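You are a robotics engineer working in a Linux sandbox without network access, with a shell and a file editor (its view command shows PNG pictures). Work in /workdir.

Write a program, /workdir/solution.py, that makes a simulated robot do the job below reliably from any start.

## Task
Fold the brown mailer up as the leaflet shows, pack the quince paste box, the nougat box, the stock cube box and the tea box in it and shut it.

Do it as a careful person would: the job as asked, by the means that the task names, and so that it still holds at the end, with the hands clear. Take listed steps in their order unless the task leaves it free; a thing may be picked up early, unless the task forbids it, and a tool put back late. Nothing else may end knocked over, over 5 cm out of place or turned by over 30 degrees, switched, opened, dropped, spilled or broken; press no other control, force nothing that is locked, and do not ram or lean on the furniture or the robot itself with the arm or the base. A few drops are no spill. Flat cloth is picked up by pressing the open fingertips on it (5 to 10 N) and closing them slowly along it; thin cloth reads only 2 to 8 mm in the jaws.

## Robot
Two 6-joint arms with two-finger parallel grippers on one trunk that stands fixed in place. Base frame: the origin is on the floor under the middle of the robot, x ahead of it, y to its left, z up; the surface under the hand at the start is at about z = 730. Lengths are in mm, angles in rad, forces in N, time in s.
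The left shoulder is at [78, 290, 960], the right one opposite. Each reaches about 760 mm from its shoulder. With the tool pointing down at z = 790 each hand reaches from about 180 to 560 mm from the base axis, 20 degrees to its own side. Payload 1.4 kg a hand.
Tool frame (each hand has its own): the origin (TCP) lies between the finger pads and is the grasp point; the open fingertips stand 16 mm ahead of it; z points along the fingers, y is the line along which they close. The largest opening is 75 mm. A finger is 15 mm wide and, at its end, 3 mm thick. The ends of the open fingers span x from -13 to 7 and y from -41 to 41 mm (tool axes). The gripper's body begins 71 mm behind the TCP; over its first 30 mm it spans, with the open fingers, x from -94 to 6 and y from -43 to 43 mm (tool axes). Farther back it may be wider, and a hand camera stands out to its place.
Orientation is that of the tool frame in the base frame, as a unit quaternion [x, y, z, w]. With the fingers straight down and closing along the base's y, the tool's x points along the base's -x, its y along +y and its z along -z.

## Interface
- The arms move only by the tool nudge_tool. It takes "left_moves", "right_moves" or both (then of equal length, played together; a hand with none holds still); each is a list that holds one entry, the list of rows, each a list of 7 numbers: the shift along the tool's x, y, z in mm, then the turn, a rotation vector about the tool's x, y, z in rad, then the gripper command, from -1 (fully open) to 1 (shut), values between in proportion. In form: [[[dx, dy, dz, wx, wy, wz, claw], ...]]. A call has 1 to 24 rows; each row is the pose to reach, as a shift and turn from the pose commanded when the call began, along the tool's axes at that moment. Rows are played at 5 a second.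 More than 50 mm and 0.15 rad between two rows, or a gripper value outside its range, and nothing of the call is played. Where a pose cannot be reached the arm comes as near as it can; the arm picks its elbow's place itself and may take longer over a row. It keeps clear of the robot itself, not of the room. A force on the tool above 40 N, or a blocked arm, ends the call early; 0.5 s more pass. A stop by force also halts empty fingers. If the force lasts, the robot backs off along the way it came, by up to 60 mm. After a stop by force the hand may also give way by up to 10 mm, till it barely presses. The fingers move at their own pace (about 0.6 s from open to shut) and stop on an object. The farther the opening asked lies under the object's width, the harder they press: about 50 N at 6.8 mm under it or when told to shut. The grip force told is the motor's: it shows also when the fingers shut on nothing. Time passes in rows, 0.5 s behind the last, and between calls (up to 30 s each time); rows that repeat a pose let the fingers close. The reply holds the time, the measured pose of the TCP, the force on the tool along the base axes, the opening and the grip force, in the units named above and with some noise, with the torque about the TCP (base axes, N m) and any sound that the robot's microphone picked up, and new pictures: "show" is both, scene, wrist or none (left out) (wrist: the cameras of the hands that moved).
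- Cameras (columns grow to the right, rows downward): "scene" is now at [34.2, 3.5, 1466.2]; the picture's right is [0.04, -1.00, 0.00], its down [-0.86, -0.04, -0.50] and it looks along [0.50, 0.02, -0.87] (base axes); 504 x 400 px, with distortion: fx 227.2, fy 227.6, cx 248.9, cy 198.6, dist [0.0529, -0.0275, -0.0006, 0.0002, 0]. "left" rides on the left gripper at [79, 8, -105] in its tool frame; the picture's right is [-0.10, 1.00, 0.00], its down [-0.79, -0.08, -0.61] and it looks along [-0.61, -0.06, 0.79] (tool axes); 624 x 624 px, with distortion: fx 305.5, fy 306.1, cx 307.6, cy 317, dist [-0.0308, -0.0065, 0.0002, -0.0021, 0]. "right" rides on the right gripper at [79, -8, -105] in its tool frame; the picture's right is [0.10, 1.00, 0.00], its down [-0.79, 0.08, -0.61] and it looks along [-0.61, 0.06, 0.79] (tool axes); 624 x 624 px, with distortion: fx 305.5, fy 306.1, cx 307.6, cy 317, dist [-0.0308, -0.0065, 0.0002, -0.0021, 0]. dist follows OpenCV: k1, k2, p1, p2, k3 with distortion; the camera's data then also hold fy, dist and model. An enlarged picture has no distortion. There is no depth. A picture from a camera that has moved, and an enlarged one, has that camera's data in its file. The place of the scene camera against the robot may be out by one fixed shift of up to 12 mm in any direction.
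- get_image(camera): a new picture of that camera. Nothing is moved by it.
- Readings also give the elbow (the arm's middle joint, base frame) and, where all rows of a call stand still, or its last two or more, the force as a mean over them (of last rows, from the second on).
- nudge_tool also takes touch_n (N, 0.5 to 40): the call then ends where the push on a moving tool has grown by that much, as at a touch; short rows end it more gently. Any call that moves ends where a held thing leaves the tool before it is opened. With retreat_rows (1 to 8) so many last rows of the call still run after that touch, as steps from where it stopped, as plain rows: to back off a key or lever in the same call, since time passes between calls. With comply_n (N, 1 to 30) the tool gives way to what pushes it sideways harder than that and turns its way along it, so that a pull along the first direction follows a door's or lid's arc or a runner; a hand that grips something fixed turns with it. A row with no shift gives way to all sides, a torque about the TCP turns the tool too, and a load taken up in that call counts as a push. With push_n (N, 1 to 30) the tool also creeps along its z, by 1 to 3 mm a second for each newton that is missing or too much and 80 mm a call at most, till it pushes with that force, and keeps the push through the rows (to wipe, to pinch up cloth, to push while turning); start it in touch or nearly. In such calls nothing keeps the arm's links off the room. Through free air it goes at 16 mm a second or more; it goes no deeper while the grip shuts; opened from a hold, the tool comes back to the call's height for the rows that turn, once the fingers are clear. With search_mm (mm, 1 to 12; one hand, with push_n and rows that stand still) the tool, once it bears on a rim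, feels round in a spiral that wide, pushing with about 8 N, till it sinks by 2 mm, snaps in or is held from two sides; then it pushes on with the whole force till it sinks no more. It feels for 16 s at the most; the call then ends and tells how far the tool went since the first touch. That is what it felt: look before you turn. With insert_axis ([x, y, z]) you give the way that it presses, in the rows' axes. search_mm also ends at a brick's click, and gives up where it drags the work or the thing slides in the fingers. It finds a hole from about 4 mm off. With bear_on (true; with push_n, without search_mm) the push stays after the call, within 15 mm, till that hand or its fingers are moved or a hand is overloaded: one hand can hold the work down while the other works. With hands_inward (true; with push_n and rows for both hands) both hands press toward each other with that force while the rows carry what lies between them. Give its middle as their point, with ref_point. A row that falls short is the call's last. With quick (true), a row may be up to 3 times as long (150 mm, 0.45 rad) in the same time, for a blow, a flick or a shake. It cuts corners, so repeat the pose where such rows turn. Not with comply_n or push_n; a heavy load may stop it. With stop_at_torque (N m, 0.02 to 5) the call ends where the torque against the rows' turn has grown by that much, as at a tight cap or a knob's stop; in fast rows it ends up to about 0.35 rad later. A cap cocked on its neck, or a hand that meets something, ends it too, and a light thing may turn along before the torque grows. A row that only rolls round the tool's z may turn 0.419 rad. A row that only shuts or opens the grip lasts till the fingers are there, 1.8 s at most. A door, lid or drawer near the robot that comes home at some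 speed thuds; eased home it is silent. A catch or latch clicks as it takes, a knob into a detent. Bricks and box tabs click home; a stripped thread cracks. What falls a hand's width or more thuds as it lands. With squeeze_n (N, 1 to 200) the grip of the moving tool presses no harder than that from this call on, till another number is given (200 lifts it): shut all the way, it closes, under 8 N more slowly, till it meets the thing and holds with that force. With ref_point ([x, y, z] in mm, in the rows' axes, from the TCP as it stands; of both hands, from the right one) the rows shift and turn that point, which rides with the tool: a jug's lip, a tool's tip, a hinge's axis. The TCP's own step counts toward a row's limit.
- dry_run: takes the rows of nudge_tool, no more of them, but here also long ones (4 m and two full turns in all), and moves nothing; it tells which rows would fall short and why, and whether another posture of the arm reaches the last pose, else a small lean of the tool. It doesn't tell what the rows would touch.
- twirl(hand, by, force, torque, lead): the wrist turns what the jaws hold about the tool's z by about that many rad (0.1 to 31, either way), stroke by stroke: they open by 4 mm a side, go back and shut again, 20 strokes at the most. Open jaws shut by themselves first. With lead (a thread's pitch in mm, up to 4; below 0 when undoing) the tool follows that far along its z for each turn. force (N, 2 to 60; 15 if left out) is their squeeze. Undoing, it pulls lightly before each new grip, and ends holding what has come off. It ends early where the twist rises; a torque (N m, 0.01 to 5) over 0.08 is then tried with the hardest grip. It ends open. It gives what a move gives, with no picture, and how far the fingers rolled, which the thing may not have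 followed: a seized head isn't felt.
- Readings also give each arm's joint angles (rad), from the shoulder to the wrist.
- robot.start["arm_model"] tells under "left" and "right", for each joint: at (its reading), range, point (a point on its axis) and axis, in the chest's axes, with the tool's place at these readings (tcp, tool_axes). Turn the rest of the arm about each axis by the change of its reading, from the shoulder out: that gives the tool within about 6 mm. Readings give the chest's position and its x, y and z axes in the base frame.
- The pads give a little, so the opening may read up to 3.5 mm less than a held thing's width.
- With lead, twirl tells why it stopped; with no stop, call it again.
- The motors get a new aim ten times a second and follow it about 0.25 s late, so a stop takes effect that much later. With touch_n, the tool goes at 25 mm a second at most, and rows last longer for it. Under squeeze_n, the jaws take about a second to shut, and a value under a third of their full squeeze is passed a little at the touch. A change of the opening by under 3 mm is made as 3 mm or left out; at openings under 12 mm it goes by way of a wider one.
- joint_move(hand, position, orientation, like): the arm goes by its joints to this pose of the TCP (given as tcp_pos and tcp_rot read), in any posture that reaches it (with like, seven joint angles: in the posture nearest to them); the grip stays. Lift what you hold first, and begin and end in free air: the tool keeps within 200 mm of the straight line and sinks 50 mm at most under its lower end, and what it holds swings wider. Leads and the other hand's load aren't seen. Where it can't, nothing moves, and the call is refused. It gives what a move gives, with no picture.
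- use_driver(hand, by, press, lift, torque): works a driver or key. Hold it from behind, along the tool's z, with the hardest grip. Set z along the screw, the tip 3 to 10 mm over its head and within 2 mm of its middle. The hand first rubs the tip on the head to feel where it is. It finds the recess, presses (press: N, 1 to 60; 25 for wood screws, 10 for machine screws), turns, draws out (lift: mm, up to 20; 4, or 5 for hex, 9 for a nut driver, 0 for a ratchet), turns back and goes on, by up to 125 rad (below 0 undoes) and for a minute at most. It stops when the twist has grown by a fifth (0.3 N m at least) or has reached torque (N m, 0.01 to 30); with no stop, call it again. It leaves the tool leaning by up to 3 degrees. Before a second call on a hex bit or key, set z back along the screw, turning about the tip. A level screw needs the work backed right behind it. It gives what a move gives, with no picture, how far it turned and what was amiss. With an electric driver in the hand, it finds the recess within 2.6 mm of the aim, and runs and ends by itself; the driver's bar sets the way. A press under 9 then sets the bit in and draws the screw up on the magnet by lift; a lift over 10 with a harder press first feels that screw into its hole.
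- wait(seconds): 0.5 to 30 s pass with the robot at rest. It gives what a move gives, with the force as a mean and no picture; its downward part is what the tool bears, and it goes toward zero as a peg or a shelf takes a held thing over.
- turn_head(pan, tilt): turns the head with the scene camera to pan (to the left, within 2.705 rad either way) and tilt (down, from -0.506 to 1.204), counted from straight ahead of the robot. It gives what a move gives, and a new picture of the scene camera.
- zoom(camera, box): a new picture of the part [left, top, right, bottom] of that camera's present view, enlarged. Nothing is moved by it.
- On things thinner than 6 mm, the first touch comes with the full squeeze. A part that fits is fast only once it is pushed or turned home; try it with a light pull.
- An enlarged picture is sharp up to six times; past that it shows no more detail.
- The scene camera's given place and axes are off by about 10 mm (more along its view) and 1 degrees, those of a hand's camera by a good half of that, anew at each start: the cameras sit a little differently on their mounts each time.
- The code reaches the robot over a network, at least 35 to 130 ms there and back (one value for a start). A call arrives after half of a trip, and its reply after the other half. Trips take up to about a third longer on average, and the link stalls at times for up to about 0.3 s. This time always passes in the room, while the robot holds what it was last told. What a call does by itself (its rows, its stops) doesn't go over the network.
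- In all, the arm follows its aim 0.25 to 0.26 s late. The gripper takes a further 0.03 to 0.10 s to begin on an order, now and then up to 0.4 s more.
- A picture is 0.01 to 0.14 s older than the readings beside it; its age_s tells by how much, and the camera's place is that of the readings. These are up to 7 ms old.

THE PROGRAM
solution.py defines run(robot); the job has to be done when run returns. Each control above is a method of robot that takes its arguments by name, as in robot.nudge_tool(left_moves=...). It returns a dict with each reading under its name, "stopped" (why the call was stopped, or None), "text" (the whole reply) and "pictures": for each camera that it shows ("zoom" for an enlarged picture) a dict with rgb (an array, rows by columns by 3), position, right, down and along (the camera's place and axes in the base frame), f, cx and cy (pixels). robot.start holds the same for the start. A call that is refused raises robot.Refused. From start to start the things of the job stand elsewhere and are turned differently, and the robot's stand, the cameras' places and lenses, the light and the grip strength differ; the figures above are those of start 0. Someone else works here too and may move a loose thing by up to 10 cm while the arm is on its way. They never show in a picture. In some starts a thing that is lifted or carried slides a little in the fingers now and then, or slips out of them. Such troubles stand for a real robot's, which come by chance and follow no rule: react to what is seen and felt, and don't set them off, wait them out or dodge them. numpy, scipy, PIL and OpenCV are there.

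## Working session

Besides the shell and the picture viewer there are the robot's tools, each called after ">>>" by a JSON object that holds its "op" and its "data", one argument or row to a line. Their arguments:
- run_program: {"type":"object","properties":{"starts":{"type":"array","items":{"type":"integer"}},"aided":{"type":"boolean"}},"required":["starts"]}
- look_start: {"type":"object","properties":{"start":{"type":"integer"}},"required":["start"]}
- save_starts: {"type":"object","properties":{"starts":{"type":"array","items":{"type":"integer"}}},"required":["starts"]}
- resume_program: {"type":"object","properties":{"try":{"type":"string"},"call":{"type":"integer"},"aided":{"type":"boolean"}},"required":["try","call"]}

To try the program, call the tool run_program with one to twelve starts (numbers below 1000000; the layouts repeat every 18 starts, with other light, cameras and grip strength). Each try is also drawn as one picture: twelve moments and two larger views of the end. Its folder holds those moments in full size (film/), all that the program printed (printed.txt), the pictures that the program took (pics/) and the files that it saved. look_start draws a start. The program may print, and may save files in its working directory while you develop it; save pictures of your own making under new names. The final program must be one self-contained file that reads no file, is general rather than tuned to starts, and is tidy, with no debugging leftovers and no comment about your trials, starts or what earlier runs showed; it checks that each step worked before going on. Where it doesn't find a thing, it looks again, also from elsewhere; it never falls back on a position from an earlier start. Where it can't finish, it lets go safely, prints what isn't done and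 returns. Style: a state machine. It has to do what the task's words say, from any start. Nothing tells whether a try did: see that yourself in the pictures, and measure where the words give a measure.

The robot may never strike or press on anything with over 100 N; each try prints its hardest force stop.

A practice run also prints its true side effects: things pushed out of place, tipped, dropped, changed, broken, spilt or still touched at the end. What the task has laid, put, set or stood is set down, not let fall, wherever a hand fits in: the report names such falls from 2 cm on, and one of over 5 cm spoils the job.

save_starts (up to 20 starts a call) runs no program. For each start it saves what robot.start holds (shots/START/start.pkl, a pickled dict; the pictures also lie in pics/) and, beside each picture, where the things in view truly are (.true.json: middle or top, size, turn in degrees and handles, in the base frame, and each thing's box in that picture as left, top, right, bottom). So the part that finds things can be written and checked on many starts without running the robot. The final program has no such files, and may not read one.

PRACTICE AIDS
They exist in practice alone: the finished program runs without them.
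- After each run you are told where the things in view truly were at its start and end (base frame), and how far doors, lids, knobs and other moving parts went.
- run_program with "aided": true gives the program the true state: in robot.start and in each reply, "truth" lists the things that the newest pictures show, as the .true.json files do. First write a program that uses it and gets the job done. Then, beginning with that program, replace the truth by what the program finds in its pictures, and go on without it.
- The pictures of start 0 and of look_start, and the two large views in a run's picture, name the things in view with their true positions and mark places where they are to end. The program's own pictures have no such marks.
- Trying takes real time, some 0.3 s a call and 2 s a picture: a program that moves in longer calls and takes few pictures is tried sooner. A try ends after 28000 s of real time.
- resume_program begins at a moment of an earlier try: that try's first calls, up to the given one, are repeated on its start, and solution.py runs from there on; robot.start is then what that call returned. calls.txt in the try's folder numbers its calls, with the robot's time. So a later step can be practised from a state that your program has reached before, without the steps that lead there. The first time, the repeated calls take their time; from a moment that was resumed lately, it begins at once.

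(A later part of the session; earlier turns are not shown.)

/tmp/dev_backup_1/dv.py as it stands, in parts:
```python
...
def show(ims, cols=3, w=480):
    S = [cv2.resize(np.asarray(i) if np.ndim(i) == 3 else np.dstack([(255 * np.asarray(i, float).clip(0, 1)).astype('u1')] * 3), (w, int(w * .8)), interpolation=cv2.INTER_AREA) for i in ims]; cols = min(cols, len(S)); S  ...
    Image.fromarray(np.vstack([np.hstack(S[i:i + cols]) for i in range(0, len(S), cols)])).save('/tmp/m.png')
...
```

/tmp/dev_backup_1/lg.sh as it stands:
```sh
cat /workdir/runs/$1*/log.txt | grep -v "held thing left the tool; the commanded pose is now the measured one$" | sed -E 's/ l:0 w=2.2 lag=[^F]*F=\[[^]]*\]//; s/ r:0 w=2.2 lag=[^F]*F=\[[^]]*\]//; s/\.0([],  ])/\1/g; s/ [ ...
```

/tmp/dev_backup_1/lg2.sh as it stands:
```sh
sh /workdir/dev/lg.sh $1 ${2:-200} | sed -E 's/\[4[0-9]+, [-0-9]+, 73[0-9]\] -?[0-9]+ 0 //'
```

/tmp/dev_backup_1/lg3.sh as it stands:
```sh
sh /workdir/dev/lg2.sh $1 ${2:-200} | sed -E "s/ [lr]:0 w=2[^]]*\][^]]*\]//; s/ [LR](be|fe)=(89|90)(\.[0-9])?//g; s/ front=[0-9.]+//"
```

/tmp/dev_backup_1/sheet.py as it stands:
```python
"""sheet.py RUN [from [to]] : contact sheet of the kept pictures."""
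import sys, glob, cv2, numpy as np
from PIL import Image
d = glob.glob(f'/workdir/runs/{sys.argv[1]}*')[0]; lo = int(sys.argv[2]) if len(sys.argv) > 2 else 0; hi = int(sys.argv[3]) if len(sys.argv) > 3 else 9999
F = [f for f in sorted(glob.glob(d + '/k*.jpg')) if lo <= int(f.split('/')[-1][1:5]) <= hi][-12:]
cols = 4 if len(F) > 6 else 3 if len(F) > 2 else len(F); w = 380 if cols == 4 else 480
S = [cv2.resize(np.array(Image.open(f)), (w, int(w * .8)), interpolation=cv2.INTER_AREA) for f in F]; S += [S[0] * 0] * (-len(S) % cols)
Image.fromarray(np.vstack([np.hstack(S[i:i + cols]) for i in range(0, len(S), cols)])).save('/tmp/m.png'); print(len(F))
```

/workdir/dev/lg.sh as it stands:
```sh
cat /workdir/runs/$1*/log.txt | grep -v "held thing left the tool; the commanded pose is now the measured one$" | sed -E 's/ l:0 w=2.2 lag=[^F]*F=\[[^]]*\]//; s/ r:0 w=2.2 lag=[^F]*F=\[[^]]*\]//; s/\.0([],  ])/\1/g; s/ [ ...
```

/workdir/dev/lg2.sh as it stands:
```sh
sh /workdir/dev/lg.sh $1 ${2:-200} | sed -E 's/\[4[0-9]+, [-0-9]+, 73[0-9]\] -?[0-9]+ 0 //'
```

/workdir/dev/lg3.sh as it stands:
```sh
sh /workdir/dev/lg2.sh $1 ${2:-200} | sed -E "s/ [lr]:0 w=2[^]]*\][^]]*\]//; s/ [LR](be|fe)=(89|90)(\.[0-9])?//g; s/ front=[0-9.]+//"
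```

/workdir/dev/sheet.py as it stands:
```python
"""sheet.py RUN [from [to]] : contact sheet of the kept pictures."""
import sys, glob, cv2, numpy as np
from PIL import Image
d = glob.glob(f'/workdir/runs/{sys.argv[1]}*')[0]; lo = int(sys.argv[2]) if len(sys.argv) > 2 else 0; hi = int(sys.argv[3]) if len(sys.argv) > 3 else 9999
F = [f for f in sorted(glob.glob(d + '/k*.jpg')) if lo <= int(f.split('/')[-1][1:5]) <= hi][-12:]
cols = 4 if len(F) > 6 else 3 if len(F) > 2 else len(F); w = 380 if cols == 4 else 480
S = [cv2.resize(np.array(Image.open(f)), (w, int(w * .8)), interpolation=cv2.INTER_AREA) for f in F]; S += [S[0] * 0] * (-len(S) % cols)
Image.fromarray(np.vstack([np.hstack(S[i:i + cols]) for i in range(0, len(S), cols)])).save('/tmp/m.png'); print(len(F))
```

```bash
cd /workdir/dev; sh lg.sh 103_start10 170 | awk '/== clear call 42/,/== recover call 53/' | grep -v "fit_box [qns]"; sh lg.sh 103_start8 190 | awk '/== place call 112/,/== recover call 136/'; cp ../runs/103_start10/k0051*.jpg /tmp/a.jpg; python3 - <<'E'
from dv import *
ims=[np.array(Image.open(f)) for f in (glob.glob('/workdir/runs/103_start10/k005[01]*')[:1]+glob.glob('/workdir/runs/103_start8/k0136*FAIL*')+glob.glob('/workdir/runs/103_start8/k0136_walls*')+glob.glob('/workdir/runs/103_start8/k0130*'))]
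show(ims,3,480)
E
```

```text
== clear call 42 t=95 cpu=7
[46]   fit_box tea box (array([ 411.3, -417.5,  739.5]), 160.7) | true [411, -419, 739] 159 0
[51]   pick r:8 w=75 lag=[-1  1  1] F=[ 0 -2  1]
[51]   fit_box tea box (array([ 411.7, -413.9,  739.5]), 160.7) | true [411, -419, 739] 159 0
[52]   pick r:10 w=49.4 lag=[ 0  0 -1] F=[ 0 -1  1]
!! clear Trouble('the tea box is not between the fingers') clear:1573,put_aside:1559,pick:1394,check_grip:1418
[53] FAIL [442, 18, 731] -98 0 
== recover call 53 t=103 cpu=8
== place call 112 t=176 cpu=15
[113]   locate [340.2  12.4] turn -108.9 d=0 share=1.00  | true [343, 15, 731] 160 0 
[114]   place l:15 w=14.4 lag=[0 1 0] F=[-1  1 -1]
[115]   locate [340.2  12.3] turn -108.9 d=0 share=1.00  | true [343, 15, 731] 160 0 
[118]   place l:64 w=14.4 lag=[ 0  1 -1] F=[ 0  0 -1]
[119]   park l:13 w=75 lag=[2 0 0] F=[ 1  2 -2]
[120]   locate [404.9 140.1] turn -108.3 d=24.5 share=0.96  | true [410, 141, 732] 160 0 
== place call 120 t=199 cpu=16
[121]   locate [404.9 140.1] turn -108.3 d=0 share=0.98  | true [410, 141, 732] 160 0 
== lift call 121 t=199 cpu=16
[122]   approach r:18 w=0 lag=[ 2 -1  2] F=[0 1 2]
[123]   locate [404.9 140.2] turn -108.2 d=0.1 share=0.94  | true [410, 141, 732] 160 0 
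[124]   lift r:12 w=0 lag=[ 5  2 -4] F=[ 2  3 16]
[125]   approach l:9 w=50 lag=[-5  1  4] F=[-1 -2  1] r:0 w=0 lag=[ 5  2 -4] F=[ 1  1 14]
[126]   locate [405.2 140.6] turn -108.2 d=0.6 share=0.95  | true [410, 141, 732] 160 0 
[129]   lift l:61 w=50 lag=[0 0 0] F=[ 5  0 -1] r:0 w=0 lag=[ 6  2 -5] F=[ 0  4 16]
[130]   locate [405.3 140.2] turn -108.3 d=0.4 share=0.87 base=24 | true [409, 137, 754] 160 24 back=24 Router=3
== walls call 130 t=224 cpu=16
[131]   walls l:24 w=2.2 lag=[ 2  2 -1] F=[1 0 0] r:0 w=0 lag=[ 6  2 -5] F=[ 2  3 17]
[132]   walls l:16 w=2.2 lag=[ 4  4 -2] F=[ 3 -3  8] r:10 w=0 lag=[ 2  2 -2] F=[0 1 6]
   <133> right hand out of reach, approached as far as the arm can: row 3 (row 3: the arm would meet the other arm; short by 9 mm and 0.035 rad)
!! walls Trouble('a move was cut short: a pose was out of reach') walls:1669,fine:2168,play:389
[136] FAIL [391, 83, 788] 161 92 back=92 Lbe=1
== recover call 136 t=237 cpu=16
```

View /tmp/m.png

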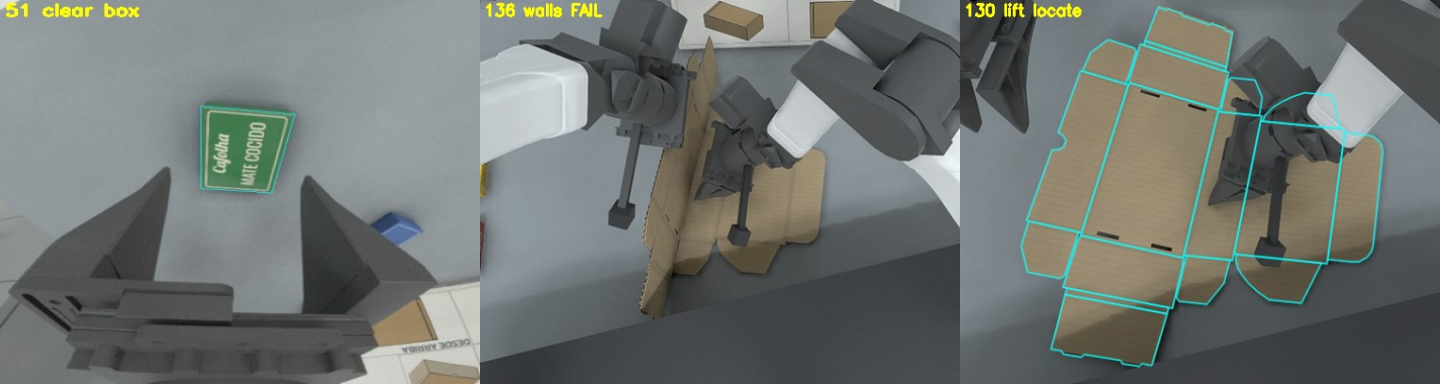

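```bash
cd /workdir/dev; for s in 3 13 12 7; do echo "--- $s"; sh lg3.sh 103_start$s/ 150 >/dev/null 2>&1; sed -E 's/\.0([],  ])/\1/g' ../runs/103_start$s/log.txt | awk '/== tuck call/{f=1} /== recover|END/{if(f)exit} f' | grep -v agree | sed -E 's/ [LR](be|fe|inner|outer|top)=[0-9]+//g' | cut -c1-150; done; python3 sheet.py 103_start3 300 332
```

```text
--- 3
== tuck call 304 t=649 cpu=29
[305]   approach r:16 w=39.9 lag=[ 0 -1  1] F=[ 3 -6 -2]
[306]   locate [409.4  -1.6] turn 0.7 d=0.1 share=0.79 lid=1 | true [409, -2, 731] -90 0 back=89 Lwing=76 Rwing=84
[307]   tuck r:10 w=2.1 lag=[ 3 -1 -3] F=[ 3 -3  0]
[309]   tuck r:39 w=40.2 lag=[0 1 1] F=[-1  2  1]
== crease call 309 t=666 cpu=30
[310]   approach r:10 w=46.2 lag=[ 2 -1  0] F=[ 3 -5 -3]
[311]   locate [415.8   3.4] turn 0.7 d=8.1 share=0.85 lid=4 | true [415, 3, 731] -90 0 back=90 Lwing=76 lid=1 Rwing=84 tuck=41
[312]   approach r:1 w=46.2 lag=[ 1 -1  1] F=[ 2 -5 -2]
[313]   locate [415.7   3.4] turn 0.7 d=0.1 share=0.85 lid=4 | true [415, 3, 731] -90 0 back=90 Lwing=76 lid=1 Rwing=84 tuck=41
[315]   crease r:43 w=6.6 lag=[ 2 -4  1] F=[ 2 -3  4]
[316]   crease r:24 w=6.3 lag=[-8 14 20] F=[ 2 -1  1]
== shut call 316 t=687 cpu=30
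[318]   shut r:45 w=55.2 lag=[-7 41 37] F=[ 2  1 21]
[320]   shut r:11 w=53.1 lag=[ 8  3 -9] F=[-1  3 -4]
[321]   park r:16 w=75 lag=[ 1  0 -1] F=[2 3 1]
[325]   locate [427.5  -9.5] turn -2 d=0.1 share=0.44  | true [353, -7, 731] -92 0 Lwing=69 Rwing=84
!! shut Trouble('the lid does not stay shut') shut:1968
[326] FAIL [353, -7, 731] -92 0 Lwing=69 Rwing=84
--- 13
== tuck call 357 t=690 cpu=33
[358]   approach r:16 w=40 lag=[-1  0  0] F=[ 2 -4 -2]
[359]   locate [410.5  -3.2] turn -0.7 d=0.1 share=0.77 lid=-0 | true [413, -8, 731] -92 0 back=90 Lwing=84 lid=-1 Rwing=78
[360]   tuck r:10 w=2.2 lag=[ 1 -1 -5] F=[1 1 0]
[362]   tuck r:39 w=40.1 lag=[0 1 0] F=[-1  2  0]
== crease call 362 t=707 cpu=34
[363]   approach r:10 w=46.1 lag=[-1  0  0] F=[ 1 -5 -2]
[364]   locate [411.4  -2. ] turn -1.2 d=1.5 share=0.84 lid=3 | true [414, -7, 731] -92 0 back=90 Lwing=84 lid=2 Rwing=78 tuck=42
   <366> stopped in row 15 (right hand): the held thing left the tool; the commanded pose is now the measured one
   <367> stopped (right hand): the held thing left the tool; the commanded pose is now the measured one
[369]   crease r:43 w=6.1 lag=[ 2 -3  3] F=[1 0 5]
   <370> stopped in row 24 (right hand): the held thing left the tool; the commanded pose is now the measured one
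[373]   crease r:24 w=5 lag=[-13  13  24] F=[0 0 2]
== shut call 373 t=731 cpu=34
[375]   shut r:45 w=55.4 lag=[-2 40 34] F=[ 4 -1 22]
[377]   shut r:11 w=55 lag=[  7   3 -11] F=[-1  0 -4]
[378]   park r:16 w=74.9 lag=[ 0 -1 -1] F=[1 3 1]
[382]   locate [421.6 -10.8] turn -3.9 d=0.3 share=0.45  | true [354, -10, 731] -95 0 Lwing=83 Rwing=74
!! shut Trouble('the lid does not stay shut') shut:1968
[383] FAIL [354, -10, 731] -95 0 Lwing=83 Rwing=74
--- 12
== tuck call 321 t=660 cpu=29
[322]   approach r:16 w=40 lag=[-2  0  1] F=[ 3 -6 -3]
[323]   locate [412.4  -2.8] turn -0.7 d=0.1 share=0.84 lid=0 | true [412, 0, 731] -92 0 back=89 Lwing=85 Rwing=85
[324]   tuck r:10 w=2.2 lag=[ 1 -1 -8] F=[ 1 -2  0]
[326]   tuck r:39 w=40 lag=[0 0 0] F=[ 1  1 -1]
== crease call 326 t=677 cpu=29
[327]   approach r:10 w=46.1 lag=[-1  0  1] F=[ 3 -6 -3]
[328]   locate [412.   -1.9] turn -0.2 d=1.3 share=0.87 lid=3 | true [411, 1, 731] -91 0 back=90 Lwing=85 lid=1 Rwing=85 tuck=40
   <330> stopped in row 15 (right hand): the held thing left the tool; the commanded pose is now the measured one
[333]   crease r:43 w=6.5 lag=[ 2 -4  2] F=[ 1 -3  4]
[334]   crease r:24 w=6.1 lag=[ 1 -1  0] F=[ 1 -2 -1]
== shut call 334 t=698 cpu=29
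[336]   shut r:45 w=54.7 lag=[ 4  6 -5] F=[ 0 -1  9]
[338]   shut r:11 w=54.7 lag=[ 2  0 -2] F=[-2  3 -1]
[339]   park r:16 w=74.9 lag=[ 0 -1 -1] F=[1 2 2]
[343]   locate [413.8  -1.6] turn 0.3 d=0.4 share=0.73  | true [416, 2, 731] -91 0 Rwing=89
--- 7
== tuck call 346 t=695 cpu=32
[347]   approach r:16 w=40 lag=[-1  1  0] F=[ 2 -7 -3]
[348]   locate [408.   -1.3] turn 0 d=0.1 share=0.76 lid=1 | true [415, 0, 731] -91 0 back=89 Lwing=82 Rwing=85
[349]   tuck r:10 w=2.1 lag=[ 0  0 -6] F=[-1  2  0]
[351]   tuck r:39 w=40.1 lag=[0 1 1] F=[-2  2 -1]
== crease call 351 t=712 cpu=32
[352]   approach r:10 w=46.1 lag=[-1  1  3] F=[ 3 -6 -2]
[353]   locate [409.3   0.2] turn 0.4 d=2 share=0.87 lid=4 | true [416, 1, 731] -90 0 back=90 Lwing=82 lid=2 Rwing=85 tuck=42
   <355> stopped in row 15 (right hand): the held thing left the tool; the commanded pose is now the measured one
[358]   crease r:43 w=6.3 lag=[ 2 -2  3] F=[ 1 -3  4]
[359]   crease r:24 w=5.5 lag=[ 3 -1  1] F=[ 3 -3  0]
== shut call 359 t=732 cpu=33
[361]   shut r:45 w=55.1 lag=[ 4  5 -4] F=[-1  0 10]
[363]   shut r:11 w=55.3 lag=[ 1 -1 -2] F=[-1  1 -2]
[364]   park r:16 w=75 lag=[-2 -1 -1] F=[-2 -2 -1]
[368]   locate [411.3  -0.6] turn -1.5 d=2.8 share=0.64  | true [421, 0, 731] -92 0 Rwing=89
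!! shut Trouble('the lid does not stay shut') shut:1968
[369] FAIL [421, 0, 731] -92 0 Rwing=89
6
```

View /tmp/m.png

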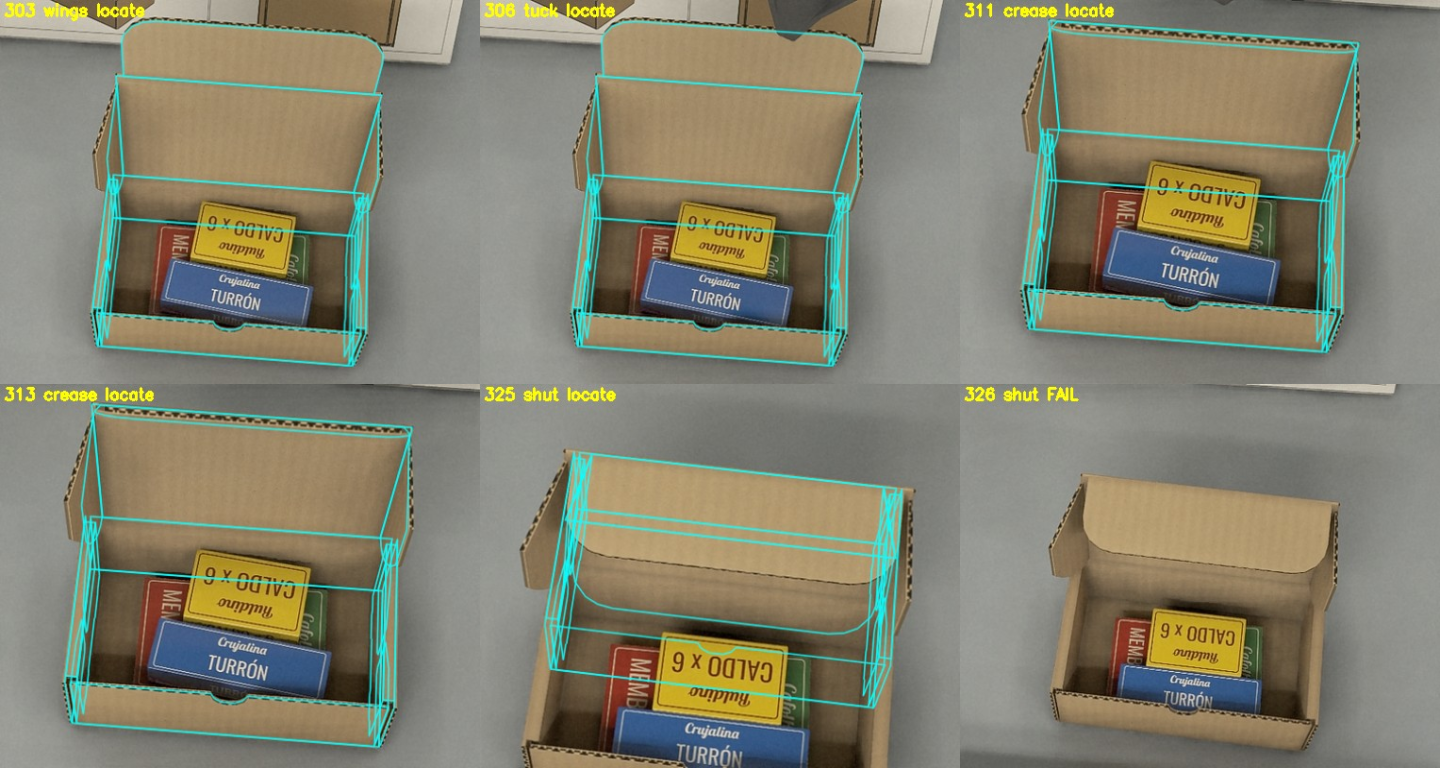

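```bash
cd /workdir/dev; ls; wc -l *.py; cat build.sh; cat res.sh
```

```text
a_math.py
b_arm.py
bd.sh
build.sh
c_rig.py
d_view.py
dv.py
e_blank.py
e_room.py
f_boxes.py
f_cal.py
fake.py
first_success.txt
g_table.py
h_poses.py
i_bench.py
j_job.py
k_run.py
lg.sh
lg2.sh
lg3.sh
lib.py
mklib.sh
old
res.sh
s.py
sheet.py
sm.py
sub.py
v1.py
z_dev.py
   105 a_math.py
   151 b_arm.py
   223 c_rig.py
    79 d_view.py
    20 dv.py
   193 e_blank.py
    39 e_room.py
    61 f_boxes.py
    54 f_cal.py
    65 fake.py
    46 g_table.py
   205 h_poses.py
   267 i_bench.py
   618 j_job.py
    32 k_run.py
  2073 lib.py
   330 s.py
     8 sheet.py
    11 sm.py
     2 sub.py
    13 v1.py
   125 z_dev.py
  4720 total
cd /workdir/dev; cat a_math.py b_arm.py c_rig.py d_view.py e_blank.py e_room.py f_cal.py f_boxes.py g_table.py h_poses.py i_bench.py j_job.py k_run.py > lib.py; cat lib.py "$@" > ../solution.py; python3 -m py_compile ../solution.py
# res.sh RUN CALL 'python settings'
f=$(ls /workdir/runs/$1*/ck$(printf %04d $2)_*.pkl | tail -1)
echo "RESUME='$f'; $3" > /tmp/set.py; sh /workdir/dev/build.sh z_dev.py /tmp/set.py; echo $f
```

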